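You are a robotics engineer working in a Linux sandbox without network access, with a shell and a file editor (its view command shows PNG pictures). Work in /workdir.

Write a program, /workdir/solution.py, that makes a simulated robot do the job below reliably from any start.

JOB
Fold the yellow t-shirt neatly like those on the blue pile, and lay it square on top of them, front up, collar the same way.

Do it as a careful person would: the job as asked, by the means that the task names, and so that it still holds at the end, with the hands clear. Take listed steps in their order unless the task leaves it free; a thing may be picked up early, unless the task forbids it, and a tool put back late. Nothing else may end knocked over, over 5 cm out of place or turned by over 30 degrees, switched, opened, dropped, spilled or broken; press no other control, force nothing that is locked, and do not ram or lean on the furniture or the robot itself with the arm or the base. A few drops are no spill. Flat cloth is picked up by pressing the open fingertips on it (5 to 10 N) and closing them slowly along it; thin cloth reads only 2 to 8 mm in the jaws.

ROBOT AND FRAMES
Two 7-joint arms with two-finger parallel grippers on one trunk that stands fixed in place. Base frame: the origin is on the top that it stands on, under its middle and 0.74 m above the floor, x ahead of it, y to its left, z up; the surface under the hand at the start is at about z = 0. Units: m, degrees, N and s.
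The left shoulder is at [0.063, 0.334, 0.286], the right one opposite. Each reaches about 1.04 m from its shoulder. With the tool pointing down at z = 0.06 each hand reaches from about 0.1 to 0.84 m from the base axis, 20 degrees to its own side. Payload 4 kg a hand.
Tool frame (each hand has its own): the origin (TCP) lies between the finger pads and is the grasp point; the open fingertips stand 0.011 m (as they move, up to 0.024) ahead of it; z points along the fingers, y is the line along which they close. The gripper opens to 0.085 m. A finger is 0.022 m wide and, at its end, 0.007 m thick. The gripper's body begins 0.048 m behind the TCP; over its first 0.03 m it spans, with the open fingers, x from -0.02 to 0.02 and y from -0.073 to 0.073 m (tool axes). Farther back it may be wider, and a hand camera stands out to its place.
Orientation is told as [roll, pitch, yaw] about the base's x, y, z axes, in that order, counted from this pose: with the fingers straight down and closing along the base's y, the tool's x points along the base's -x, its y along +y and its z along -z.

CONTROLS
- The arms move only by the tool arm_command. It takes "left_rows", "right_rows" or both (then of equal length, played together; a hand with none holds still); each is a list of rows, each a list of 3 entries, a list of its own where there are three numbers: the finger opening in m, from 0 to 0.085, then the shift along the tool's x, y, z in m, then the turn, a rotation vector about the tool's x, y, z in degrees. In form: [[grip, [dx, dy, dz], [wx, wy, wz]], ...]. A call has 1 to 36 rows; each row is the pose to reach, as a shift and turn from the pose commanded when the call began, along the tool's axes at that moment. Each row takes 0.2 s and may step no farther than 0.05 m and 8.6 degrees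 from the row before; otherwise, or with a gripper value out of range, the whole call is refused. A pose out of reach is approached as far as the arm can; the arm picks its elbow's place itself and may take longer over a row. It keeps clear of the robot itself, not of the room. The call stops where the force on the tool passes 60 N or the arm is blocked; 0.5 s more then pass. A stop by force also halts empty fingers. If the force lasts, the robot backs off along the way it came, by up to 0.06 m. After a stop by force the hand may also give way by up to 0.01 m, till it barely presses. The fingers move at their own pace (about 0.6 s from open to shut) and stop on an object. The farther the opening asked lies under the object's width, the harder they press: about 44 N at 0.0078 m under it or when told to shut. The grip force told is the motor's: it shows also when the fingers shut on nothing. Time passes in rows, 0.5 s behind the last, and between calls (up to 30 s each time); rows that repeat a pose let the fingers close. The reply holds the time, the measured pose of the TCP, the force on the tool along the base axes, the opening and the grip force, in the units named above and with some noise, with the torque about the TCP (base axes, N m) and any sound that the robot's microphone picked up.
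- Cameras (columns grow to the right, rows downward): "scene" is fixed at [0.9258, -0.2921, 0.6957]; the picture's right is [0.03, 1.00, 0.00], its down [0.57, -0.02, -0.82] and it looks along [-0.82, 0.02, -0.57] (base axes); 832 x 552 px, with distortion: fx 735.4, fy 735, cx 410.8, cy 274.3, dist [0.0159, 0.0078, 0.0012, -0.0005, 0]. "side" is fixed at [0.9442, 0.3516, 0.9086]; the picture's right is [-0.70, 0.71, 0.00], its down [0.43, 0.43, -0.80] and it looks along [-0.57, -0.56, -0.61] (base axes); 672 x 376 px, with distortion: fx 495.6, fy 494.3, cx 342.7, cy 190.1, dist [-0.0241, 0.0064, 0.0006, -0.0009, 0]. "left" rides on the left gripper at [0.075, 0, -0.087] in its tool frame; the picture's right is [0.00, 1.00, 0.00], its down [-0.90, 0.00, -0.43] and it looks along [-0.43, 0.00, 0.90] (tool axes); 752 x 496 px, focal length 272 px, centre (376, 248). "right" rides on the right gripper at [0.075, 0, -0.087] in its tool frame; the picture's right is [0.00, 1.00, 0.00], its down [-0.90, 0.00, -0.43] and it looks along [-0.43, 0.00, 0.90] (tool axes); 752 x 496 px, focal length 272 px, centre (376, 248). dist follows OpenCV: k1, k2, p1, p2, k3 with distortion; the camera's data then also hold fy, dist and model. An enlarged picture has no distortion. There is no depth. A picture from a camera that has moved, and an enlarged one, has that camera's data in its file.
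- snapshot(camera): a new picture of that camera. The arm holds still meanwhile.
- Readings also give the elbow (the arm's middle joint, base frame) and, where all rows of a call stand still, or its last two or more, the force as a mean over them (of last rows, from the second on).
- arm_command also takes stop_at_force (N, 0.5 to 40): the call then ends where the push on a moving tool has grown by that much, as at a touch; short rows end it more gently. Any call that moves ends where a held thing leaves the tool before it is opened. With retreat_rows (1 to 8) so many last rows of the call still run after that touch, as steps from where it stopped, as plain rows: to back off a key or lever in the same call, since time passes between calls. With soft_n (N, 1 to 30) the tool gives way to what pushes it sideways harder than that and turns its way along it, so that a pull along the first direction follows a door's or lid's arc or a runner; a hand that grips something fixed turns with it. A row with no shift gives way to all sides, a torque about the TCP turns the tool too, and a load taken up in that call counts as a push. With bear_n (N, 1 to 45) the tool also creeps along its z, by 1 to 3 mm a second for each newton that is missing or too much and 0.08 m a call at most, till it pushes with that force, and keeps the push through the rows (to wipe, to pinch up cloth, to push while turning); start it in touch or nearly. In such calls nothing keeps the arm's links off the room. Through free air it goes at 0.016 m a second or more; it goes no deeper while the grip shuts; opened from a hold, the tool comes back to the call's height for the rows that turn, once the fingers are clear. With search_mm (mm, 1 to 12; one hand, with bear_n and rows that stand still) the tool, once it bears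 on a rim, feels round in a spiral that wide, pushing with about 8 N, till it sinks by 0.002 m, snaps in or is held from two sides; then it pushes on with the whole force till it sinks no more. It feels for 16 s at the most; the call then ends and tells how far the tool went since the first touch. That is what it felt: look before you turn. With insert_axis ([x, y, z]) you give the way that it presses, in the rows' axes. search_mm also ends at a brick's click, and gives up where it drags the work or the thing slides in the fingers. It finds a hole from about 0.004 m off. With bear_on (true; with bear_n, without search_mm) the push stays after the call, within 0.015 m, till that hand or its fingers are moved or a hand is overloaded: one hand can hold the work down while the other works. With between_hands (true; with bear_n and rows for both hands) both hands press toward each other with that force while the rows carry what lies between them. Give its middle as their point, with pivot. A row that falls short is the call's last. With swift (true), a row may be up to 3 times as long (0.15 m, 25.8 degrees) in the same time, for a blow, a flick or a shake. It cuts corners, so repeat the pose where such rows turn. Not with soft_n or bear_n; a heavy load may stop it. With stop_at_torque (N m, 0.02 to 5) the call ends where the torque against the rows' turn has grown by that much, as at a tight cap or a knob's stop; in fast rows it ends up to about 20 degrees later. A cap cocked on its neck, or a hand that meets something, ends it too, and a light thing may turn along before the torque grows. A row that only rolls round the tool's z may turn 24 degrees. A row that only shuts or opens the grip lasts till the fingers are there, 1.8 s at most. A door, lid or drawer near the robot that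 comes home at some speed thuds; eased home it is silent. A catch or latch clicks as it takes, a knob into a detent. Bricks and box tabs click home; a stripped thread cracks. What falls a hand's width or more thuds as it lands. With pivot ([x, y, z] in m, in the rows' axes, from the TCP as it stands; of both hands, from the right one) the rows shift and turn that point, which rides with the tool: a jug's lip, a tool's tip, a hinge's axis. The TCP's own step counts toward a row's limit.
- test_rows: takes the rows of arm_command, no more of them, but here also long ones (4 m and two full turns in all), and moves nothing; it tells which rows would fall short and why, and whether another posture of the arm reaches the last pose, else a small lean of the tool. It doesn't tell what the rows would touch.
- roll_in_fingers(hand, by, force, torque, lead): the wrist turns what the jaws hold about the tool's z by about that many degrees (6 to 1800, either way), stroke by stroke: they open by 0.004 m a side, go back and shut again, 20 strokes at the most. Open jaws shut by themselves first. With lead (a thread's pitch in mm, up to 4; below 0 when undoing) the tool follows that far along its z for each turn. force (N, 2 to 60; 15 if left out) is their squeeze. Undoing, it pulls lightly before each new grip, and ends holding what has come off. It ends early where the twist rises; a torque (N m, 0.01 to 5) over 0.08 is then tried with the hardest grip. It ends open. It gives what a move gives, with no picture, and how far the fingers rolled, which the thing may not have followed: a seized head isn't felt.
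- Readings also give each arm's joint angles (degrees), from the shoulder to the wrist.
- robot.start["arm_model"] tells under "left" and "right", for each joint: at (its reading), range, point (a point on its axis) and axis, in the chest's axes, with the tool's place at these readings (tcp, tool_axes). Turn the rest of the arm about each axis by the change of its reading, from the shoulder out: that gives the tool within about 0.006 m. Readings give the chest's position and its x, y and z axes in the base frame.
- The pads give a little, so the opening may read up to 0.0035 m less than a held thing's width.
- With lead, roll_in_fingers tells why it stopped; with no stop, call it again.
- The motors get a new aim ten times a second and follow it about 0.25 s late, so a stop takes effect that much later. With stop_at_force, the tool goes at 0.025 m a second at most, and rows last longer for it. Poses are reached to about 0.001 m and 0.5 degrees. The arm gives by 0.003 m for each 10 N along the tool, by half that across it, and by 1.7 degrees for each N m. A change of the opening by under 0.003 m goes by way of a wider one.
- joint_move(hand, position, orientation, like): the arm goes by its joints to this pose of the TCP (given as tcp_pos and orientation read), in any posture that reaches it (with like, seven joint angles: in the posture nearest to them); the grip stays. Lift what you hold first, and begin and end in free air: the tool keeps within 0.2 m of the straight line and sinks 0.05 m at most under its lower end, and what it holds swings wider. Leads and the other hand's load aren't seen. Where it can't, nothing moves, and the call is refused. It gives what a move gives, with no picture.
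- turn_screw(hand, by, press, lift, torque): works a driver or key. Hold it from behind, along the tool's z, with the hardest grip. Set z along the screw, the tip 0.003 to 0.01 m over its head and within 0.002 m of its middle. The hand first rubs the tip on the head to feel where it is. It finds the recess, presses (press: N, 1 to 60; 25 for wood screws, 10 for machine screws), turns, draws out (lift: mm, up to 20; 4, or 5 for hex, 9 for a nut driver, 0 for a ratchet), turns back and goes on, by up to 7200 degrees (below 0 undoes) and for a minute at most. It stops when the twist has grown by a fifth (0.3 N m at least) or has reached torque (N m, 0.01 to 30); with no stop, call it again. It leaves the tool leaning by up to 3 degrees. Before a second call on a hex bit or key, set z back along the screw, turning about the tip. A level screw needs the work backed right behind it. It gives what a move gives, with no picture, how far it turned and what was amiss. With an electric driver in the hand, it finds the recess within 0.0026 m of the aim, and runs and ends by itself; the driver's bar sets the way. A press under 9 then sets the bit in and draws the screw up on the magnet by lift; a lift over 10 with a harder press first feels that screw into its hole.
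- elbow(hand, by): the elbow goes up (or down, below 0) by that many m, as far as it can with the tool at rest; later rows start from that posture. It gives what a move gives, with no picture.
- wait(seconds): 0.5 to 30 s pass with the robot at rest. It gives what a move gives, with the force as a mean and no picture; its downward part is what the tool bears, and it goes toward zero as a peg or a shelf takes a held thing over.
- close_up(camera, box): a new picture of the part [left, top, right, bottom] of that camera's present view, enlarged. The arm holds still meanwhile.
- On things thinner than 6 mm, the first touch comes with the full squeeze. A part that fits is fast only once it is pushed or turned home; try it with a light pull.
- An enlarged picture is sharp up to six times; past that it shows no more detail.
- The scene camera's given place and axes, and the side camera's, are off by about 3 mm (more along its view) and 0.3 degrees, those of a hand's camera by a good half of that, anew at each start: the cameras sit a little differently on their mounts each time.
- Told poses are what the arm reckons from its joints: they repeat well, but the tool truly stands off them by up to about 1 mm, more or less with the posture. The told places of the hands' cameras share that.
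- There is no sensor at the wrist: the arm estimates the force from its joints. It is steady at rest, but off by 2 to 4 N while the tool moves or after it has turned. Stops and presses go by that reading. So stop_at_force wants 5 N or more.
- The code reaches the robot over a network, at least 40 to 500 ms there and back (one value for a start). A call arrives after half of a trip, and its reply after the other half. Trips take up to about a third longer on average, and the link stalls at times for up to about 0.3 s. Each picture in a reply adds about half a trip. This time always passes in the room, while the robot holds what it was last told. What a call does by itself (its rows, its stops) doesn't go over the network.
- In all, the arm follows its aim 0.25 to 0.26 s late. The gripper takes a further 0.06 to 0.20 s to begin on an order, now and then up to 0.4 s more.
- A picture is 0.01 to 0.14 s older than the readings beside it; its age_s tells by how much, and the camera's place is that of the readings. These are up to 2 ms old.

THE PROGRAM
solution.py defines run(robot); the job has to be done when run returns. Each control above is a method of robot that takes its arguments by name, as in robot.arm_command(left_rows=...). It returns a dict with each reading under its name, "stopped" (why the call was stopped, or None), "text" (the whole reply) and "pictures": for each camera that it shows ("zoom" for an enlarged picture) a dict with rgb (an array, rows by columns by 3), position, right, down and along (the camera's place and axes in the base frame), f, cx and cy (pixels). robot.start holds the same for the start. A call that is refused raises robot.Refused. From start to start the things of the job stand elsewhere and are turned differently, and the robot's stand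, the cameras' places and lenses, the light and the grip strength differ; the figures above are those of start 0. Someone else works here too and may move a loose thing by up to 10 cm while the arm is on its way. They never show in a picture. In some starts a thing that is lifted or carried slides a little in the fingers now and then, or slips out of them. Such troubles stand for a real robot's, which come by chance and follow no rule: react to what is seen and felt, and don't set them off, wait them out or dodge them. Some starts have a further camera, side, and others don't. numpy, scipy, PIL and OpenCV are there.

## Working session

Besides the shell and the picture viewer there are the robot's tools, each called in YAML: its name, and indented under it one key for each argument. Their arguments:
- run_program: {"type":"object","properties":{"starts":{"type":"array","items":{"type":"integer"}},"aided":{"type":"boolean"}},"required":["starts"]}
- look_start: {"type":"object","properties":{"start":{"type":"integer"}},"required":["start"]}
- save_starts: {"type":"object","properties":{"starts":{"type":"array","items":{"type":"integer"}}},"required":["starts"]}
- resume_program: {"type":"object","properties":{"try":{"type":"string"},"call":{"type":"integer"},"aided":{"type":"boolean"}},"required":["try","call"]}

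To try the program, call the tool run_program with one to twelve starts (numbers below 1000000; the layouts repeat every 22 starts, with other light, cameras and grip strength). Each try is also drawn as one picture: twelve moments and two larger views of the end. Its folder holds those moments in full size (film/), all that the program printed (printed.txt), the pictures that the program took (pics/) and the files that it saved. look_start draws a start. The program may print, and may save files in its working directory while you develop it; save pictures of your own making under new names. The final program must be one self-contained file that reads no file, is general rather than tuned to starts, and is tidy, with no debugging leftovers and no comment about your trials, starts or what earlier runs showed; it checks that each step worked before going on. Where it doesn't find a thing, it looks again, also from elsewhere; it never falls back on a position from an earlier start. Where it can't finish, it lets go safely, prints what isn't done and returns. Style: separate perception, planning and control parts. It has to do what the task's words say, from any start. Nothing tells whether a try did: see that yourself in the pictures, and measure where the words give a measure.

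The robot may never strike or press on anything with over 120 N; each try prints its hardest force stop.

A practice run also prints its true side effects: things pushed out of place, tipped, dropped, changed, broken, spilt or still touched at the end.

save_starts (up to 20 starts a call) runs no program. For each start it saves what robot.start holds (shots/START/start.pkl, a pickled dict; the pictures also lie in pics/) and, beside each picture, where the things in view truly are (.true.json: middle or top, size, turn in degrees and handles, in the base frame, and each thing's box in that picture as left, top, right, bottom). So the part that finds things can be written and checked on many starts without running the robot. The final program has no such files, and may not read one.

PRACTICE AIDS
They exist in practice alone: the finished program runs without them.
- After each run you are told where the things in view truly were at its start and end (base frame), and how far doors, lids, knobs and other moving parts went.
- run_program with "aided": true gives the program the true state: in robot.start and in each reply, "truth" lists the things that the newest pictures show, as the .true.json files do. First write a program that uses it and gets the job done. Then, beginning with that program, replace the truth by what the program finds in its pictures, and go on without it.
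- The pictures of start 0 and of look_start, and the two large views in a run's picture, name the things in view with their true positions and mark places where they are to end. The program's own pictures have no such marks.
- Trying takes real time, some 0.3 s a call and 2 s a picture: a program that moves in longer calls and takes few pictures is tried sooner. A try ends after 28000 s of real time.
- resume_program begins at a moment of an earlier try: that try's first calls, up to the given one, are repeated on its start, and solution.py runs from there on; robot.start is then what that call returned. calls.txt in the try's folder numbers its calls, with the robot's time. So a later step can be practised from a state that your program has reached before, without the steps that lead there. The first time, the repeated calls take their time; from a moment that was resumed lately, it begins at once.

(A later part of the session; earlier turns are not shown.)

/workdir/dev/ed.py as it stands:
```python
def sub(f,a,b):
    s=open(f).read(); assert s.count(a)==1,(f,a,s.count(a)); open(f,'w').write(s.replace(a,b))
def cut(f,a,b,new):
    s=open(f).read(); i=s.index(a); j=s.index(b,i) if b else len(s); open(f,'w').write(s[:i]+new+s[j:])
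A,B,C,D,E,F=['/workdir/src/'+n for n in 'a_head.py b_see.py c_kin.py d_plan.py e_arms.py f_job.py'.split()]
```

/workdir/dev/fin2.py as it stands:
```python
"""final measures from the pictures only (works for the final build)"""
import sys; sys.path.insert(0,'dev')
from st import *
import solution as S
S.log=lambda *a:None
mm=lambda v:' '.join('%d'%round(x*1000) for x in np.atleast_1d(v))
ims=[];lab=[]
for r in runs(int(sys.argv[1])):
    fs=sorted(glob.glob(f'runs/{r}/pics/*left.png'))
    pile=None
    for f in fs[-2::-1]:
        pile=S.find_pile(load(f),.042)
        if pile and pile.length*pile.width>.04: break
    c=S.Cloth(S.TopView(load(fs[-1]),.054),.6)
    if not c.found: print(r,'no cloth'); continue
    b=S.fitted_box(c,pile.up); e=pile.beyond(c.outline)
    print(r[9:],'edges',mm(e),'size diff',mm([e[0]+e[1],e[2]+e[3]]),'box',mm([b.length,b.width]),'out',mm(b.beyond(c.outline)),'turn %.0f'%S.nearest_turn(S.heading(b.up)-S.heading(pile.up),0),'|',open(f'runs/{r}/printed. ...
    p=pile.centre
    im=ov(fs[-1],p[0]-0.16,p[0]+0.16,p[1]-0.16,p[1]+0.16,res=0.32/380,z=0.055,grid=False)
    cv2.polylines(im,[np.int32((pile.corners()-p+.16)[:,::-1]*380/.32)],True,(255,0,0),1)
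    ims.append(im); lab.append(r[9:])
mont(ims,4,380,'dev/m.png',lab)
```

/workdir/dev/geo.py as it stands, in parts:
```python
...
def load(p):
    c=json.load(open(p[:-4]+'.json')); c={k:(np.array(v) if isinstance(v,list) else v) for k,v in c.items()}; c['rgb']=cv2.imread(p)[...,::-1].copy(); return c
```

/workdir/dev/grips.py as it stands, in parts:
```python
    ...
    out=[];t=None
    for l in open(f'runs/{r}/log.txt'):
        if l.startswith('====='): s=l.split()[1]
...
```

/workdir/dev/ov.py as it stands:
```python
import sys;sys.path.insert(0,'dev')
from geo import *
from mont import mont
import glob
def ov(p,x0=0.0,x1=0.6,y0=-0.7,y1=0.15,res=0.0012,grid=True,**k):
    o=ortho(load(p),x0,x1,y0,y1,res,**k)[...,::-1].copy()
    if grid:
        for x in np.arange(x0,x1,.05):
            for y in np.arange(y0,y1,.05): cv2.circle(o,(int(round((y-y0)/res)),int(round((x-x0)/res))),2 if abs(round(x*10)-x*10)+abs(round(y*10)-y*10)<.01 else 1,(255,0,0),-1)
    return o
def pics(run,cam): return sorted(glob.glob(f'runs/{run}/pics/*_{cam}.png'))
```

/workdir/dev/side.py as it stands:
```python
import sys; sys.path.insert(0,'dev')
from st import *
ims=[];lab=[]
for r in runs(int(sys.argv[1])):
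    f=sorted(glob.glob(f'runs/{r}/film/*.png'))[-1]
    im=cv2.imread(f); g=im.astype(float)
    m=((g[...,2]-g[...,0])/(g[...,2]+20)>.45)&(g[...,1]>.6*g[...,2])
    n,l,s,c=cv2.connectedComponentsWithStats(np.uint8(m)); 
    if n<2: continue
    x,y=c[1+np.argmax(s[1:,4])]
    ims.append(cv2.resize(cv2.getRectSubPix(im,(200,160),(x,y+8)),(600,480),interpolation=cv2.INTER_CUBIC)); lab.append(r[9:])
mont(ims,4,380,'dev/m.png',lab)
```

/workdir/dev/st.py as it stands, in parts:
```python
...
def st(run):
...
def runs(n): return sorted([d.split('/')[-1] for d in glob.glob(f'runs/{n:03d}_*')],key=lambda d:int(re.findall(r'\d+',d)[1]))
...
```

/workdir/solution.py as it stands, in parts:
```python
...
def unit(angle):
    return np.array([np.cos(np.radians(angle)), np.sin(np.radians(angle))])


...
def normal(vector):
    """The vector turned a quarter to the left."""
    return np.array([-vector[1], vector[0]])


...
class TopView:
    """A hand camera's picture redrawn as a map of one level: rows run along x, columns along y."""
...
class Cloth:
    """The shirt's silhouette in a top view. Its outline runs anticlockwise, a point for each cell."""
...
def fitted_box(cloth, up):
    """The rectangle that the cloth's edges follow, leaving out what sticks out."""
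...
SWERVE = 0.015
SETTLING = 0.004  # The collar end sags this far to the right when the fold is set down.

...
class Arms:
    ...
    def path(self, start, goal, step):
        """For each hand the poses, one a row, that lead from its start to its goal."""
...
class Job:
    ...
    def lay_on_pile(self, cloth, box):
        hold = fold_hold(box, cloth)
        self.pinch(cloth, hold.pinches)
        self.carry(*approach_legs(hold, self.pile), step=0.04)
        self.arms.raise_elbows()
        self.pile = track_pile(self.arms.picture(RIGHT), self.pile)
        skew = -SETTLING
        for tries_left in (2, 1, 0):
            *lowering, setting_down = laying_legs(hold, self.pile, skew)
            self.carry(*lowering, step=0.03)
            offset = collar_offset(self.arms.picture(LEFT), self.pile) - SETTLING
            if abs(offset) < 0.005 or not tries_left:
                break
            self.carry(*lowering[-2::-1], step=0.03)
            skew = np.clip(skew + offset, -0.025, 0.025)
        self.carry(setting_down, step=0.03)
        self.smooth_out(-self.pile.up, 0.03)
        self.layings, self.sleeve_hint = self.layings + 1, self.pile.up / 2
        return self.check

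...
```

run_program:
  starts: [276,277,278,279,280,281,282,283,284,285,292,297]

```text
start 276: the program ran to its end; ended at 166 s after 76 calls; force stops 0; side effects: none; picture: runs/048_start276/film.png
truly, at the start (base frame, m): yellow t-shirt middle [0.388, -0.247, 0.035], its own corners (two of the hem, then the upper outer ends) [[0.433, -0.235, 0.003], [0.391, -0.234, 0.001], [0.332, -0.182, 0.001], [0.421, -0.346, 0.001]], the middle of its top edge [0.337, -0.268, 0.007], 21% lying open; folded blue t-shirt middle [0.339, 0.075, 0.031], turned 91.0 degrees; folded blue t-shirt middle [0.34, 0.083, 0.01], turned 89.0 degrees
truly, at the end (base frame, m): yellow t-shirt middle [0.34, 0.072, 0.054], its own corners (two of the hem, then the upper outer ends) [[0.281, 0.034, 0.053], [0.285, 0.078, 0.052], [0.262, 0.059, 0.057], [0.293, 0.087, 0.055]], the middle of its top edge [0.216, 0.072, 0.041], 29% lying open; folded blue t-shirt middle [0.34, 0.075, 0.031], turned 91.0 degrees; folded blue t-shirt middle [0.341, 0.083, 0.01], turned 89.0 degrees
Done: the shirt lies folded on the pile.

start 277: the program ran to its end; ended at 165 s after 74 calls; force stops 0; side effects: none; picture: runs/048_start277/film.png
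truly, at the start (base frame, m): yellow t-shirt middle [0.317, -0.266, 0.035], its own corners (two of the hem, then the upper outer ends) [[0.356, -0.243, 0.003], [0.316, -0.253, 0.001], [0.245, -0.219, 0.001], [0.376, -0.352, 0.001]], the middle of its top edge [0.274, -0.301, 0.007], 21% lying open; folded blue t-shirt middle [0.289, 0.075, 0.031], turned 91.0 degrees; folded blue t-shirt middle [0.29, 0.083, 0.01], turned 89.0 degrees
truly, at the end (base frame, m): yellow t-shirt middle [0.301, 0.071, 0.056], its own corners (two of the hem, then the upper outer ends) [[0.24, 0.071, 0.057], [0.241, 0.111, 0.051], [0.25, 0.051, 0.064], [0.262, -0.025, 0.043]], the middle of its top edge [0.181, 0.05, 0.043], 28% lying open; folded blue t-shirt middle [0.291, 0.075, 0.031], turned 91.0 degrees; folded blue t-shirt middle [0.292, 0.084, 0.01], turned 89.0 degrees
Done: the shirt lies folded on the pile.

start 278: the program ran to its end; ended at 160 s after 77 calls; force stops 0; side effects: none; picture: runs/048_start278/film.png
truly, at the start (base frame, m): yellow t-shirt middle [0.276, -0.174, 0.035], its own corners (two of the hem, then the upper outer ends) [[0.323, -0.174, 0.003], [0.283, -0.162, 0.001], [0.239, -0.097, 0.001], [0.284, -0.278, 0.001]], the middle of its top edge [0.222, -0.182, 0.007], 21% lying open; folded blue t-shirt middle [0.339, 0.225, 0.031], turned 91.0 degrees; folded blue t-shirt middle [0.34, 0.234, 0.01], turned 89.0 degrees
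truly, at the end (base frame, m): yellow t-shirt middle [0.356, 0.223, 0.055], its own corners (two of the hem, then the upper outer ends) [[0.29, 0.211, 0.051], [0.304, 0.24, 0.056], [0.298, 0.171, 0.062], [0.294, 0.211, 0.052]], the middle of its top edge [0.24, 0.23, 0.043], 27% lying open; folded blue t-shirt middle [0.341, 0.226, 0.031], turned 92.0 degrees; folded blue t-shirt middle [0.342, 0.234, 0.01], turned 89.0 degrees
Done: the shirt lies folded on the pile.

start 279: the program ran to its end; ended at 156 s after 73 calls; force stops 0; side effects: none; picture: runs/048_start279/film.png
truly, at the start (base frame, m): yellow t-shirt middle [0.277, -0.287, 0.035], its own corners (two of the hem, then the upper outer ends) [[0.322, -0.276, 0.003], [0.28, -0.274, 0.001], [0.223, -0.221, 0.001], [0.309, -0.387, 0.001]], the middle of its top edge [0.225, -0.308, 0.007], 20% lying open; folded blue t-shirt middle [0.289, 0.125, 0.031], turned 91.0 degrees; folded blue t-shirt middle [0.29, 0.133, 0.01], turned 89.0 degrees
truly, at the end (base frame, m): yellow t-shirt middle [0.3, 0.118, 0.055], its own corners (two of the hem, then the upper outer ends) [[0.23, 0.1, 0.05], [0.233, 0.143, 0.049], [0.245, 0.095, 0.058], [0.251, 0.109, 0.05]], the middle of its top edge [0.186, 0.107, 0.043], 28% lying open; folded blue t-shirt middle [0.29, 0.125, 0.031], turned 91.0 degrees; folded blue t-shirt middle [0.291, 0.133, 0.01], turned 89.0 degrees
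Done: the shirt lies folded on the pile.

start 280: the program ran to its end; ended at 157 s after 75 calls; force stops 0; side effects: none; picture: runs/048_start280/film.png
truly, at the start (base frame, m): yellow t-shirt middle [0.286, -0.278, 0.035], its own corners (two of the hem, then the upper outer ends) [[0.331, -0.268, 0.003], [0.29, -0.265, 0.001], [0.233, -0.211, 0.001], [0.316, -0.378, 0.001]], the middle of its top edge [0.234, -0.298, 0.007], 21% lying open; folded blue t-shirt middle [0.239, 0.125, 0.031], turned 91.0 degrees
truly, at the end (base frame, m): yellow t-shirt middle [0.247, 0.121, 0.056], its own corners (two of the hem, then the upper outer ends) [[0.198, 0.11, 0.057], [0.2, 0.138, 0.06], [0.195, 0.094, 0.073], [0.191, 0.049, 0.049]], the middle of its top edge [0.13, 0.11, 0.045], 27% lying open; folded blue t-shirt middle [0.241, 0.125, 0.031], turned 91.0 degrees; folded blue t-shirt middle [0.241, 0.133, 0.01], turned 89.0 degrees
Done: the shirt lies folded on the pile.

start 281: the program ran to its end; ended at 189 s after 76 calls; force stops 0; side effects: none; picture: runs/048_start281/film.png
truly, at the start (base frame, m): yellow t-shirt middle [0.248, -0.251, 0.035], its own corners (two of the hem, then the upper outer ends) [[0.293, -0.239, 0.003], [0.251, -0.238, 0.001], [0.192, -0.186, 0.001], [0.281, -0.35, 0.001]], the middle of its top edge [0.197, -0.272, 0.007], 21% lying open
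truly, at the end (base frame, m): yellow t-shirt middle [0.247, 0.173, 0.055], its own corners (two of the hem, then the upper outer ends) [[0.174, 0.153, 0.055], [0.171, 0.191, 0.054], [0.198, 0.147, 0.074], [0.224, 0.088, 0.043]], the middle of its top edge [0.134, 0.177, 0.043], 27% lying open; folded blue t-shirt middle [0.242, 0.175, 0.031], turned 92.0 degrees; folded blue t-shirt middle [0.243, 0.183, 0.01], turned 89.0 degrees
Done: the shirt lies folded on the pile.

start 282: the program ran to its end; ended at 172 s after 78 calls; force stops 0; side effects: none; picture: runs/048_start282/film.png
truly, at the start (base frame, m): yellow t-shirt middle [0.31, -0.055, 0.035], its own corners (two of the hem, then the upper outer ends) [[0.354, -0.041, 0.003], [0.313, -0.043, 0.001], [0.25, 0.006, 0.001], [0.351, -0.152, 0.001]], the middle of its top edge [0.261, -0.081, 0.007], 21% lying open
truly, at the end (base frame, m): yellow t-shirt middle [0.303, 0.267, 0.053], its own corners (two of the hem, then the upper outer ends) [[0.241, 0.233, 0.051], [0.253, 0.284, 0.059], [0.232, 0.232, 0.056], [0.248, 0.286, 0.048]], the middle of its top edge [0.177, 0.254, 0.043], 31% lying open; folded blue t-shirt middle [0.292, 0.275, 0.031], turned 91.0 degrees; folded blue t-shirt middle [0.293, 0.283, 0.01], turned 89.0 degrees
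Done: the shirt lies folded on the pile.

start 283: the program ran to its end; ended at 148 s after 74 calls; force stops 0; side effects: none; picture: runs/048_start283/film.png
truly, at the start (base frame, m): yellow t-shirt middle [0.334, -0.218, 0.035], its own corners (two of the hem, then the upper outer ends) [[0.38, -0.225, 0.003], [0.342, -0.207, 0.001], [0.311, -0.135, 0.001], [0.324, -0.322, 0.001]], the middle of its top edge [0.279, -0.216, 0.007], 20% lying open; folded blue t-shirt middle [0.339, 0.125, 0.031], turned 91.0 degrees; folded blue t-shirt middle [0.34, 0.133, 0.01], turned 89.0 degrees
truly, at the end (base frame, m): yellow t-shirt middle [0.346, 0.124, 0.055], its own corners (two of the hem, then the upper outer ends) [[0.272, 0.087, 0.058], [0.287, 0.133, 0.052], [0.303, 0.097, 0.068], [0.297, 0.064, 0.051]], the middle of its top edge [0.235, 0.128, 0.043], 27% lying open; folded blue t-shirt middle [0.34, 0.125, 0.031], turned 91.0 degrees; folded blue t-shirt middle [0.34, 0.133, 0.01], turned 89.0 degrees
Done: the shirt lies folded on the pile.

start 284: the program ran to its end; ended at 165 s after 74 calls; force stops 0; side effects: none; picture: runs/048_start284/film.png
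truly, at the start (base frame, m): yellow t-shirt middle [0.308, -0.371, 0.035], its own corners (two of the hem, then the upper outer ends) [[0.354, -0.374, 0.003], [0.315, -0.36, 0.001], [0.275, -0.292, 0.001], [0.31, -0.476, 0.001]], the middle of its top edge [0.253, -0.376, 0.007], 21% lying open; folded blue t-shirt middle [0.289, 0.025, 0.031], turned 91.0 degrees; folded blue t-shirt middle [0.29, 0.033, 0.01], turned 89.0 degrees
truly, at the end (base frame, m): yellow t-shirt middle [0.302, 0.025, 0.055], its own corners (two of the hem, then the upper outer ends) [[0.242, 0.008, 0.05], [0.249, 0.03, 0.059], [0.228, -0.007, 0.061], [0.257, -0.025, 0.053]], the middle of its top edge [0.179, 0.013, 0.043], 28% lying open; folded blue t-shirt middle [0.29, 0.025, 0.031], turned 91.0 degrees; folded blue t-shirt middle [0.291, 0.034, 0.01], turned 89.0 degrees
Done: the shirt lies folded on the pile.

start 285: the program ran to its end; ended at 230 s after 97 calls; force stops 0; side effects: none; picture: runs/048_start285/film.png
truly, at the start (base frame, m): yellow t-shirt middle [0.312, -0.197, 0.035], its own corners (two of the hem, then the upper outer ends) [[0.358, -0.194, 0.003], [0.317, -0.186, 0.001], [0.269, -0.124, 0.001], [0.327, -0.301, 0.001]], the middle of its top edge [0.258, -0.21, 0.007], 21% lying open
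truly, at the end (base frame, m): yellow t-shirt middle [0.302, 0.214, 0.054], its own corners (two of the hem, then the upper outer ends) [[0.255, 0.177, 0.051], [0.252, 0.235, 0.048], [0.22, 0.179, 0.048], [0.237, 0.207, 0.045]], the middle of its top edge [0.169, 0.207, 0.043], 31% lying open; folded blue t-shirt middle [0.29, 0.225, 0.031], turned 91.0 degrees; folded blue t-shirt middle [0.291, 0.233, 0.01], turned 89.0 degrees
Done: the shirt lies folded on the pile.

start 292: the program ran to its end; ended at 156 s after 73 calls; force stops 0; side effects: none; picture: runs/048_start292/film.png
truly, at the start (base frame, m): yellow t-shirt middle [0.261, -0.32, 0.035], its own corners (two of the hem, then the upper outer ends) [[0.305, -0.334, 0.003], [0.27, -0.311, 0.001], [0.248, -0.236, 0.001], [0.238, -0.422, 0.001]], the middle of its top edge [0.206, -0.312, 0.007], 21% lying open; folded blue t-shirt middle [0.339, 0.025, 0.031], turned 91.0 degrees; folded blue t-shirt middle [0.34, 0.033, 0.01], turned 89.0 degrees
truly, at the end (base frame, m): yellow t-shirt middle [0.356, 0.025, 0.055], its own corners (two of the hem, then the upper outer ends) [[0.309, -0.012, 0.049], [0.323, 0.033, 0.059], [0.281, 0.013, 0.045], [0.304, -0.022, 0.052]], the middle of its top edge [0.227, 0.018, 0.045], 31% lying open; folded blue t-shirt middle [0.342, 0.025, 0.031], turned 91.0 degrees; folded blue t-shirt middle [0.342, 0.033, 0.01], turned 89.0 degrees
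Done: the shirt lies folded on the pile.

start 297: the program ran to its end; ended at 166 s after 73 calls; force stops 0; side effects: none; picture: runs/048_start297/film.png
truly, at the start (base frame, m): yellow t-shirt middle [0.321, -0.395, 0.035], its own corners (two of the hem, then the upper outer ends) [[0.368, -0.396, 0.003], [0.328, -0.383, 0.001], [0.285, -0.317, 0.001], [0.327, -0.499, 0.001]], the middle of its top edge [0.267, -0.402, 0.007], 21% lying open; folded blue t-shirt middle [0.339, 0.025, 0.031], turned 91.0 degrees; folded blue t-shirt middle [0.34, 0.033, 0.01], turned 89.0 degrees
truly, at the end (base frame, m): yellow t-shirt middle [0.352, 0.027, 0.054], its own corners (two of the hem, then the upper outer ends) [[0.287, -0.008, 0.051], [0.302, 0.042, 0.047], [0.3, -0.013, 0.059], [0.306, 0.011, 0.052]], the middle of its top edge [0.235, 0.04, 0.043], 28% lying open; folded blue t-shirt middle [0.34, 0.025, 0.031], turned 91.0 degrees; folded blue t-shirt middle [0.341, 0.033, 0.01], turned 89.0 degrees
Done: the shirt lies folded on the pile.
```

```bash
cd /workdir; python3 dev/fin2.py 48
```

```text
276 edges 13 -10 8 10 size diff 3 18 box 225 199 out 7 0 2 5 turn -2 | Done: the shirt lies folded on the pile.
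277 edges 6 -2 4 -7 size diff 4 -3 box 220 183 out 11 0 4 0 turn 1 | Done: the shirt lies folded on the pile.
278 edges -5 5 0 -2 size diff 0 -2 box 217 178 out 8 1 5 3 turn -1 | Done: the shirt lies folded on the pile.
279 edges 0 -5 9 0 size diff -5 10 box 213 193 out 9 0 2 5 turn 0 | Done: the shirt lies folded on the pile.
280 edges 1 -4 2 -4 size diff -3 -1 box 213 179 out 7 3 3 7 turn 2 | Done: the shirt lies folded on the pile.
281 edges -2 -8 -1 -2 size diff -11 -3 box 211 177 out 8 0 7 1 turn -1 | Done: the shirt lies folded on the pile.
282 edges 3 1 16 -3 size diff 4 13 box 223 195 out 7 2 3 3 turn 1 | Done: the shirt lies folded on the pile.
283 edges 0 -5 2 6 size diff -5 8 box 217 185 out 8 2 3 5 turn -4 | Done: the shirt lies folded on the pile.
284 edges 8 5 -2 3 size diff 13 0 box 233 175 out 11 3 7 6 turn -2 | Done: the shirt lies folded on the pile.
285 edges 11 3 17 -7 size diff 14 10 box 235 197 out 7 1 2 2 turn 0 | Done: the shirt lies folded on the pile.
292 edges 10 8 7 10 size diff 19 16 box 235 192 out 13 -1 5 8 turn -2 | Done: the shirt lies folded on the pile.
297 edges 5 -3 -3 3 size diff 3 0 box 218 185 out 15 2 2 1 turn -2 | Done: the shirt lies folded on the pile.
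```

View /workdir/dev/m.png

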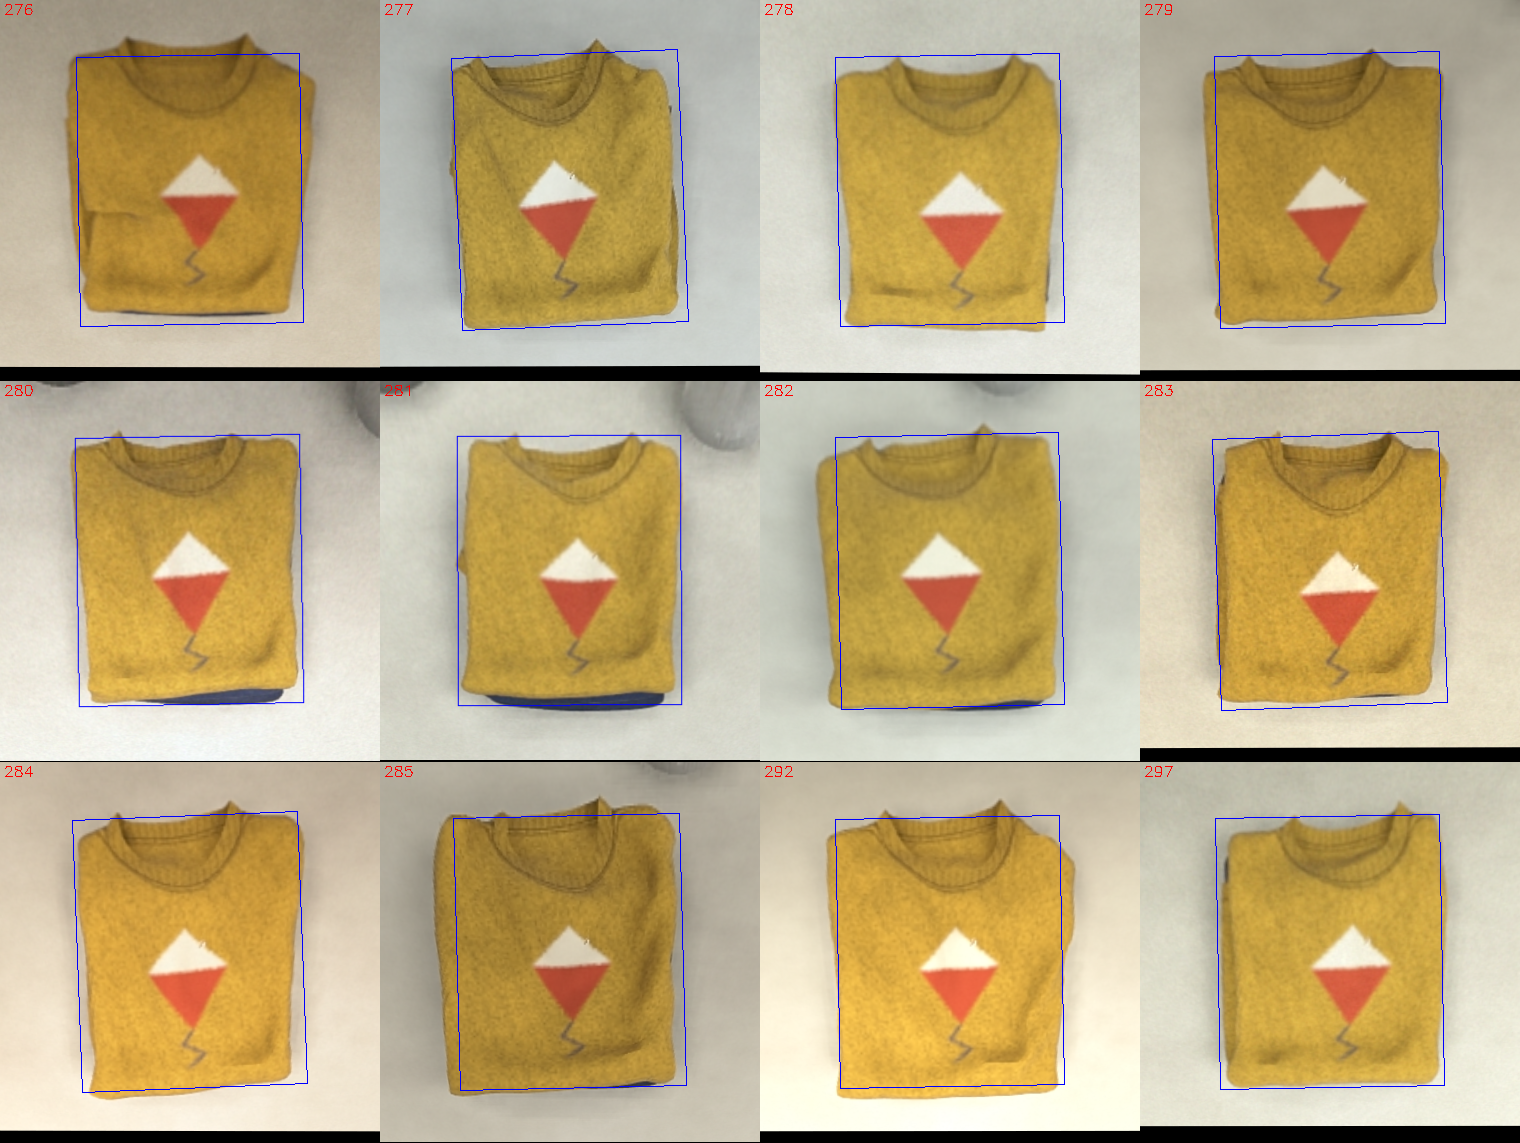

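```bash
cd /workdir && cat > dev/coll.py <<'EOF'
import sys; sys.path.insert(0,'dev')
from st import *
import solution as S
S.log=lambda *a:None
def collar(c,b):
    up,left=(c.outline-b.centre)@b.up,(c.outline-b.centre)@S.normal(b.up)
    top=up>b.length/2-.07
    return (left[top].max()+left[top].min())/2,np.ptp(left[top]),up,left
rows=[]
for n in (42,43,47):
  for r in runs(n):
    L=open(f'runs/{r}/log.txt').read()
    if 'result' not in L: continue
    pre=L[:L.index('\nresult')]; P=st(r)[:len(re.findall('PIC',pre))]
    k=len(re.findall('PIC',pre[:pre.rindex('\nstrip')]))-1
    c=S.Cloth(S.TopView(load(P[k][2]),.008),.6); b=S.fitted_box(c,S.unit(90)); m,w,up,left=collar(c,b)
    pts=[left[np.argmax(np.where((s*left>.02)&(s*left<.08),up,-9))] for s in(1,-1)]
    strip=np.mean(pts)  # + = towards the robot = near side
    c=S.Cloth(S.TopView(load(P[-1][2]),.058),.6); b2=S.fitted_box(c,S.unit(180))
    kite=-(c.motif.mean(0)-b2.centre)@S.normal(b2.up)  # + = near side
    h=[float(x) for x in re.findall(r'half widths \[(.*?)\]',pre)[-1].split()]
    rows.append([np.mean(h),h[-1],strip,m,w,b.width,kite,b2.width]); print(r,np.round(np.array(rows[-1])*1000).astype(int))
R=np.array(rows)*1000; print(R.mean(0).round(1),R.std(0).round(1)); print(np.corrcoef(R.T)[6].round(2))
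EOF
python3 dev/coll.py; python3 dev/side.py 48
```

```text
042_start220 [ 85  91  -2   2 168 171  -2 176]
042_start221 [ 88  97  -9   1 172 179   3 184]
042_start223 [ 84  86   6   2 179 182   4 193]
042_start224 [ 89  94  -2   0 174 180   7 180]
042_start226 [ 95  99  -5   0 181 180   1 181]
042_start229 [ 87  93   0   1 172 173  11 178]
042_start230 [ 93  94 -10  -1 166 172  -2 185]
042_start235 [ 93  97  -7   1 171 174   6 174]
043_start264 [ 90  89  -1   2 164 173  -7 177]
043_start265 [ 80  81   3   2 173 175   8 183]
043_start266 [ 94  89   2   0 165 175  10 191]
043_start267 [ 93  91  -1   0 170 176   1 184]
043_start268 [ 92  98  -4  -1 178 182   3 190]
043_start269 [ 94  92  -1  -3 174 178   4 178]
043_start270 [ 93  95  -6   0 170 179   0 190]
043_start271 [ 86  93   4   1 176 176  15 194]
043_start272 [ 93  97  -2  -1 174 177  -1 180]
043_start273 [ 82  89  -2   1 165 169   2 176]
043_start274 [ 93  99 -10   0 172 176   0 188]
043_start275 [ 85  90 -13  -1 182 177  11 199]
047_start226 [ 94  93  -3  -3 168 174  -4 184]
047_start229 [ 87  94   1   0 178 177   7 188]
047_start232 [ 93  93   2   0 177 180  17 202]
047_start233 [ 92  92  -7  -1 170 181   3 190]
047_start234 [ 90  93  -2   0 175 178   4 192]
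047_start235 [100 103  -8  -2 182 184  -2 193]
047_start236 [ 86  88  -2   0 164 170   0 174]
047_start238 [ 89  94  -2   0 182 180   8 186]
047_start239 [ 88  88  -5   3 178 181   0 191]
047_start240 [ 93  95 -17   2 170 172   6 183]
047_start241 [ 86  90  -3   1 178 178   9 192]
[ 89.9  92.8  -3.4   0.3 173.2 176.7   3.9 185.7] [4.3 4.3 4.9 1.4 5.4 3.7 5.4 7.1]
[-0.28 -0.15  0.24  0.14  0.39  0.13  1.    0.45]
```

View /workdir/dev/m.png

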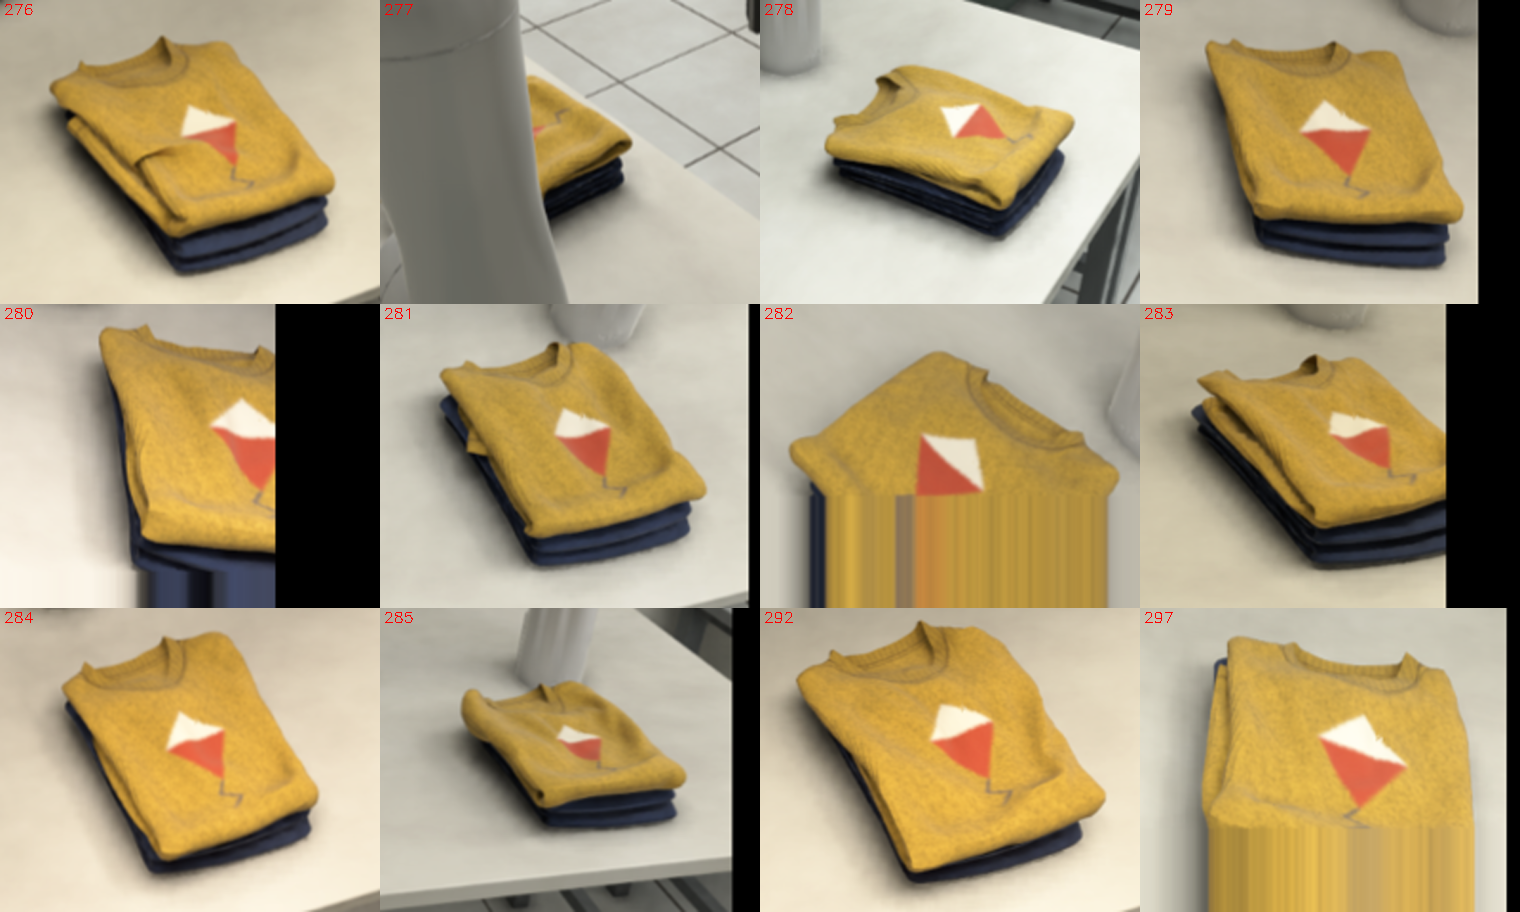

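```bash
cd /workdir && python3 - <<'EOF'
import sys; sys.path.insert(0,'/workdir/dev')
from ed import *
sub(F,'        skew = -SETTLING\n','        skew = HANGING_SKEW\n')
sub(F,'self.pile) - SETTLING','self.pile)')
sub(D,'SETTLING = 0.004  # The collar end sags this far to the right when the fold is set down.','HANGING_SKEW = -0.004  # Hanging by its fold, the shirt has its collar end about this far to the left.')
EOF
python3 build.py final; cp -r src dev/src_049; cp solution.py dev/final_049.py; diff dev/final_048.py solution.py
```

```text
1332 lines
633c633
< SETTLING = 0.004  # The collar end sags this far to the right when the fold is set down.
---
> HANGING_SKEW = -0.004  # Hanging by its fold, the shirt has its collar end about this far to the left.
1284c1284
<         skew = -SETTLING
---
>         skew = HANGING_SKEW
1288c1288
<             offset = collar_offset(self.arms.picture(LEFT), self.pile) - SETTLING
---
>             offset = collar_offset(self.arms.picture(LEFT), self.pile)
```

run_program:
  starts: [440000,440001,440002,440003,440004,440005,440007,440008,440009,440010,440013,440021]

```text
start 440000: the program ran to its end; ended at 166 s after 74 calls; force stops 0; side effects: none; picture: runs/049_start440000/film.png
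truly, at the start (base frame, m): yellow t-shirt middle [0.286, -0.252, 0.035], its own corners (two of the hem, then the upper outer ends) [[0.33, -0.236, 0.003], [0.288, -0.239, 0.001], [0.225, -0.192, 0.001], [0.328, -0.347, 0.001]], the middle of its top edge [0.237, -0.278, 0.007], 21% lying open; folded blue t-shirt middle [0.339, 0.125, 0.031], turned 91.0 degrees; folded blue t-shirt middle [0.34, 0.133, 0.01], turned 89.0 degrees
truly, at the end (base frame, m): yellow t-shirt middle [0.351, 0.12, 0.055], its own corners (two of the hem, then the upper outer ends) [[0.295, 0.097, 0.051], [0.295, 0.144, 0.054], [0.279, 0.098, 0.059], [0.298, 0.022, 0.04]], the middle of its top edge [0.233, 0.12, 0.043], 29% lying open; folded blue t-shirt middle [0.341, 0.125, 0.031], turned 91.0 degrees; folded blue t-shirt middle [0.342, 0.133, 0.01], turned 89.0 degrees
Done: the shirt lies folded on the pile.

start 440001: the program ran to its end; ended at 185 s after 77 calls; force stops 0; side effects: none; picture: runs/049_start440001/film.png
truly, at the start (base frame, m): yellow t-shirt middle [0.3, -0.295, 0.035], its own corners (two of the hem, then the upper outer ends) [[0.346, -0.299, 0.003], [0.307, -0.284, 0.001], [0.269, -0.216, 0.001], [0.299, -0.4, 0.001]], the middle of its top edge [0.245, -0.299, 0.007], 21% lying open; folded blue t-shirt middle [0.289, 0.125, 0.031], turned 91.0 degrees; folded blue t-shirt middle [0.29, 0.133, 0.01], turned 89.0 degrees
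truly, at the end (base frame, m): yellow t-shirt middle [0.303, 0.12, 0.054], its own corners (two of the hem, then the upper outer ends) [[0.227, 0.107, 0.051], [0.23, 0.129, 0.054], [0.243, 0.083, 0.062], [0.257, 0.163, 0.05]], the middle of its top edge [0.188, 0.114, 0.043], 29% lying open; folded blue t-shirt middle [0.291, 0.125, 0.031], turned 91.0 degrees; folded blue t-shirt middle [0.292, 0.133, 0.01], turned 89.0 degrees
Done: the shirt lies folded on the pile.

start 440002: the program ran to its end; ended at 158 s after 74 calls; force stops 0; side effects: none; picture: runs/049_start440002/film.png
truly, at the start (base frame, m): yellow t-shirt middle [0.388, -0.289, 0.035], its own corners (two of the hem, then the upper outer ends) [[0.435, -0.288, 0.003], [0.394, -0.277, 0.001], [0.349, -0.213, 0.001], [0.398, -0.393, 0.001]], the middle of its top edge [0.334, -0.298, 0.007], 20% lying open; folded blue t-shirt middle [0.339, 0.125, 0.031], turned 91.0 degrees; folded blue t-shirt middle [0.34, 0.133, 0.01], turned 89.0 degrees
truly, at the end (base frame, m): yellow t-shirt middle [0.351, 0.128, 0.055], its own corners (two of the hem, then the upper outer ends) [[0.307, 0.097, 0.048], [0.294, 0.129, 0.046], [0.261, 0.116, 0.055], [0.298, 0.068, 0.044]], the middle of its top edge [0.227, 0.106, 0.04], 29% lying open; folded blue t-shirt middle [0.342, 0.125, 0.031], turned 92.0 degrees; folded blue t-shirt middle [0.343, 0.133, 0.01], turned 89.0 degrees
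Done: the shirt lies folded on the pile.

start 440003: the program ran to its end; ended at 204 s after 84 calls; force stops 0; side effects: none; picture: runs/049_start440003/film.png
truly, at the start (base frame, m): yellow t-shirt middle [0.292, -0.099, 0.035], its own corners (two of the hem, then the upper outer ends) [[0.334, -0.079, 0.003], [0.293, -0.086, 0.001], [0.225, -0.046, 0.001], [0.344, -0.19, 0.001]], the middle of its top edge [0.246, -0.13, 0.007], 21% lying open; folded blue t-shirt middle [0.289, 0.275, 0.031], turned 91.0 degrees
truly, at the end (base frame, m): yellow t-shirt middle [0.299, 0.277, 0.055], its own corners (two of the hem, then the upper outer ends) [[0.23, 0.252, 0.05], [0.216, 0.282, 0.052], [0.253, 0.236, 0.074], [0.277, 0.211, 0.051]], the middle of its top edge [0.185, 0.272, 0.043], 27% lying open; folded blue t-shirt middle [0.292, 0.275, 0.031], turned 91.0 degrees; folded blue t-shirt middle [0.292, 0.283, 0.01], turned 89.0 degrees
Done: the shirt lies folded on the pile.

start 440004: the program ran to its end; ended at 154 s after 75 calls; force stops 0; side effects: none; picture: runs/049_start440004/film.png
truly, at the start (base frame, m): yellow t-shirt middle [0.26, -0.254, 0.035], its own corners (two of the hem, then the upper outer ends) [[0.305, -0.242, 0.003], [0.263, -0.241, 0.001], [0.205, -0.188, 0.001], [0.293, -0.353, 0.001]], the middle of its top edge [0.209, -0.275, 0.007], 21% lying open; folded blue t-shirt middle [0.239, 0.075, 0.031], turned 91.0 degrees; folded blue t-shirt middle [0.24, 0.083, 0.01], turned 89.0 degrees
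truly, at the end (base frame, m): yellow t-shirt middle [0.25, 0.068, 0.056], its own corners (two of the hem, then the upper outer ends) [[0.186, 0.055, 0.05], [0.207, 0.08, 0.047], [0.188, 0.043, 0.064], [0.19, 0.024, 0.054]], the middle of its top edge [0.136, 0.069, 0.043], 27% lying open; folded blue t-shirt middle [0.24, 0.075, 0.031], turned 91.0 degrees; folded blue t-shirt middle [0.241, 0.083, 0.01], turned 89.0 degrees
Done: the shirt lies folded on the pile.

start 440005: the program ran to its end; ended at 189 s after 78 calls; force stops 0; side effects: none; picture: runs/049_start440005/film.png
truly, at the start (base frame, m): yellow t-shirt middle [0.334, -0.189, 0.035], its own corners (two of the hem, then the upper outer ends) [[0.379, -0.202, 0.003], [0.343, -0.18, 0.001], [0.32, -0.105, 0.001], [0.312, -0.291, 0.001]], the middle of its top edge [0.279, -0.181, 0.007], 20% lying open
truly, at the end (base frame, m): yellow t-shirt middle [0.35, 0.222, 0.054], its own corners (two of the hem, then the upper outer ends) [[0.283, 0.187, 0.052], [0.298, 0.229, 0.057], [0.292, 0.172, 0.067], [0.323, 0.165, 0.05]], the middle of its top edge [0.23, 0.229, 0.043], 28% lying open; folded blue t-shirt middle [0.341, 0.225, 0.031], turned 91.0 degrees; folded blue t-shirt middle [0.342, 0.234, 0.01], turned 89.0 degrees
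Done: the shirt lies folded on the pile.

start 440007: the program ran to its end; ended at 180 s after 81 calls; force stops 0; side effects: none; picture: runs/049_start440007/film.png
truly, at the start (base frame, m): yellow t-shirt middle [0.324, -0.065, 0.035], its own corners (two of the hem, then the upper outer ends) [[0.368, -0.052, 0.003], [0.327, -0.052, 0.001], [0.267, 0.0, 0.001], [0.358, -0.163, 0.001]], the middle of its top edge [0.273, -0.087, 0.007], 21% lying open; folded blue t-shirt middle [0.339, 0.325, 0.031], turned 91.0 degrees; folded blue t-shirt middle [0.34, 0.334, 0.01], turned 89.0 degrees
truly, at the end (base frame, m): yellow t-shirt middle [0.353, 0.323, 0.054], its own corners (two of the hem, then the upper outer ends) [[0.284, 0.304, 0.05], [0.286, 0.346, 0.056], [0.291, 0.29, 0.067], [0.301, 0.258, 0.051]], the middle of its top edge [0.234, 0.326, 0.043], 29% lying open; folded blue t-shirt middle [0.341, 0.325, 0.031], turned 92.0 degrees; folded blue t-shirt middle [0.342, 0.333, 0.01], turned 89.0 degrees
Done: the shirt lies folded on the pile.

start 440008: the program ran to its end; ended at 185 s after 75 calls; force stops 0; side effects: none; picture: runs/049_start440008/film.png
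truly, at the start (base frame, m): yellow t-shirt middle [0.346, 0.007, 0.035], its own corners (two of the hem, then the upper outer ends) [[0.392, 0.004, 0.003], [0.353, 0.018, 0.001], [0.314, 0.086, 0.001], [0.347, -0.098, 0.001]], the middle of its top edge [0.291, 0.003, 0.007], 21% lying open; folded blue t-shirt middle [0.339, 0.325, 0.031], turned 91.0 degrees; folded blue t-shirt middle [0.34, 0.334, 0.01], turned 89.0 degrees
truly, at the end (base frame, m): yellow t-shirt middle [0.353, 0.324, 0.054], its own corners (two of the hem, then the upper outer ends) [[0.284, 0.299, 0.051], [0.287, 0.348, 0.055], [0.305, 0.283, 0.064], [0.306, 0.352, 0.05]], the middle of its top edge [0.235, 0.328, 0.043], 29% lying open; folded blue t-shirt middle [0.34, 0.325, 0.031], turned 92.0 degrees; folded blue t-shirt middle [0.341, 0.333, 0.01], turned 89.0 degrees
Done: the shirt lies folded on the pile.

start 440009: the program ran to its end; ended at 412 s after 200 calls; force stops 0; side effects: none; picture: runs/049_start440009/film.png
truly, at the start (base frame, m): yellow t-shirt middle [0.298, -0.066, 0.035], its own corners (two of the hem, then the upper outer ends) [[0.339, -0.044, 0.003], [0.298, -0.053, 0.001], [0.228, -0.017, 0.001], [0.355, -0.154, 0.001]], the middle of its top edge [0.254, -0.1, 0.006], 20% lying open; folded blue t-shirt middle [0.289, 0.275, 0.031], turned 91.0 degrees; folded blue t-shirt middle [0.29, 0.283, 0.01], turned 89.0 degrees
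truly, at the end (base frame, m): yellow t-shirt middle [0.291, 0.272, 0.054], its own corners (two of the hem, then the upper outer ends) [[0.187, 0.249, 0.048], [0.191, 0.301, 0.046], [0.25, 0.222, 0.057], [0.24, 0.266, 0.047]], the middle of its top edge [0.189, 0.283, 0.045], 25% lying open; folded blue t-shirt middle [0.29, 0.275, 0.031], turned 91.0 degrees; folded blue t-shirt middle [0.291, 0.284, 0.01], turned 89.0 degrees
Setback in check: a part of it sticks out.
Setback in take_hem: the shirt is not where it should be.
Setback in take_hem: the hem does not lie straight.
Done: the shirt lies folded on the pile.

start 440010: the program ran to its end; ended at 194 s after 76 calls; force stops 0; side effects: none; picture: runs/049_start440010/film.png
truly, at the start (base frame, m): yellow t-shirt middle [0.323, -0.243, 0.035], its own corners (two of the hem, then the upper outer ends) [[0.369, -0.249, 0.003], [0.331, -0.233, 0.001], [0.296, -0.162, 0.001], [0.317, -0.348, 0.001]], the middle of its top edge [0.268, -0.244, 0.007], 21% lying open; folded blue t-shirt middle [0.289, 0.175, 0.031], turned 91.0 degrees; folded blue t-shirt middle [0.29, 0.183, 0.01], turned 89.0 degrees
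truly, at the end (base frame, m): yellow t-shirt middle [0.307, 0.17, 0.054], its own corners (two of the hem, then the upper outer ends) [[0.248, 0.152, 0.051], [0.248, 0.184, 0.053], [0.244, 0.124, 0.065], [0.272, 0.098, 0.053]], the middle of its top edge [0.182, 0.162, 0.043], 28% lying open; folded blue t-shirt middle [0.291, 0.175, 0.031], turned 91.0 degrees; folded blue t-shirt middle [0.291, 0.184, 0.01], turned 89.0 degrees
Done: the shirt lies folded on the pile.

start 440013: the program ran to its end; ended at 163 s after 77 calls; force stops 0; side effects: none; picture: runs/049_start440013/film.png
truly, at the start (base frame, m): yellow t-shirt middle [0.317, -0.266, 0.035], its own corners (two of the hem, then the upper outer ends) [[0.357, -0.243, 0.003], [0.316, -0.253, 0.001], [0.245, -0.219, 0.001], [0.376, -0.352, 0.001]], the middle of its top edge [0.274, -0.301, 0.007], 21% lying open; folded blue t-shirt middle [0.289, 0.075, 0.031], turned 91.0 degrees; folded blue t-shirt middle [0.29, 0.083, 0.01], turned 89.0 degrees
truly, at the end (base frame, m): yellow t-shirt middle [0.307, 0.072, 0.055], its own corners (two of the hem, then the upper outer ends) [[0.255, 0.045, 0.05], [0.26, 0.09, 0.049], [0.26, 0.05, 0.063], [0.241, 0.012, 0.059]], the middle of its top edge [0.177, 0.063, 0.043], 28% lying open; folded blue t-shirt middle [0.292, 0.075, 0.031], turned 91.0 degrees; folded blue t-shirt middle [0.292, 0.084, 0.01], turned 88.0 degrees
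Done: the shirt lies folded on the pile.

start 440021: the program ran to its end; ended at 170 s after 75 calls; force stops 0; side effects: none; picture: runs/049_start440021/film.png
truly, at the start (base frame, m): yellow t-shirt middle [0.312, -0.197, 0.035], its own corners (two of the hem, then the upper outer ends) [[0.358, -0.194, 0.003], [0.317, -0.186, 0.001], [0.269, -0.124, 0.001], [0.327, -0.301, 0.001]], the middle of its top edge [0.258, -0.21, 0.007], 21% lying open
truly, at the end (base frame, m): yellow t-shirt middle [0.298, 0.228, 0.055], its own corners (two of the hem, then the upper outer ends) [[0.226, 0.207, 0.051], [0.232, 0.24, 0.055], [0.259, 0.186, 0.066], [0.253, 0.226, 0.046]], the middle of its top edge [0.182, 0.23, 0.044], 27% lying open; folded blue t-shirt middle [0.293, 0.225, 0.031], turned 91.0 degrees; folded blue t-shirt middle [0.293, 0.234, 0.01], turned 88.0 degrees
Done: the shirt lies folded on the pile.
```

```bash
cd /workdir; python3 dev/fin2.py 49
```

```text
440000 edges 4 -1 7 0 size diff 3 7 box 221 191 out 9 0 4 3 turn 0 | Done: the shirt lies folded on the pile.
440001 edges -1 1 5 0 size diff 0 5 box 223 191 out 9 1 3 2 turn -2 | Done: the shirt lies folded on the pile.
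440002 edges 7 8 -2 9 size diff 15 7 box 231 187 out 8 6 2 5 turn -1 | Done: the shirt lies folded on the pile.
440003 edges -1 -6 -5 4 size diff -7 -1 box 212 180 out 6 3 0 4 turn -1 | Done: the shirt lies folded on the pile.
440004 edges -2 0 0 -7 size diff -2 -6 box 217 176 out 6 2 4 2 turn -1 | Done: the shirt lies folded on the pile.
440005 edges 9 -4 -2 -2 size diff 5 -4 box 219 181 out 13 4 0 3 turn -2 | Done: the shirt lies folded on the pile.
440007 edges 3 2 -7 1 size diff 4 -5 box 221 180 out 11 1 1 3 turn -1 | Done: the shirt lies folded on the pile.
440008 edges -1 1 -2 0 size diff 0 -1 box 223 183 out 4 -1 4 1 turn -0 | Done: the shirt lies folded on the pile.
440009 edges 2 -16 -4 1 size diff -14 -3 box 207 178 out 11 1 5 3 turn -4 | Setback in check: a part of it sticks out. / Setback in take_hem: the shirt is not where it should be. / Setback in take_hem: the hem does not lie straight. / Done: the shirt lies folded on the pile.
440010 edges 2 3 -2 -8 size diff 5 -10 box 225 179 out 9 2 1 -1 turn -1 | Done: the shirt lies folded on the pile.
440013 edges 5 6 -4 -6 size diff 11 -10 box 231 177 out 7 0 3 1 turn -2 | Done: the shirt lies folded on the pile.
440021 edges 1 -9 -6 -1 size diff -9 -6 box 210 178 out 6 1 2 1 turn -0 | Done: the shirt lies folded on the pile.
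```

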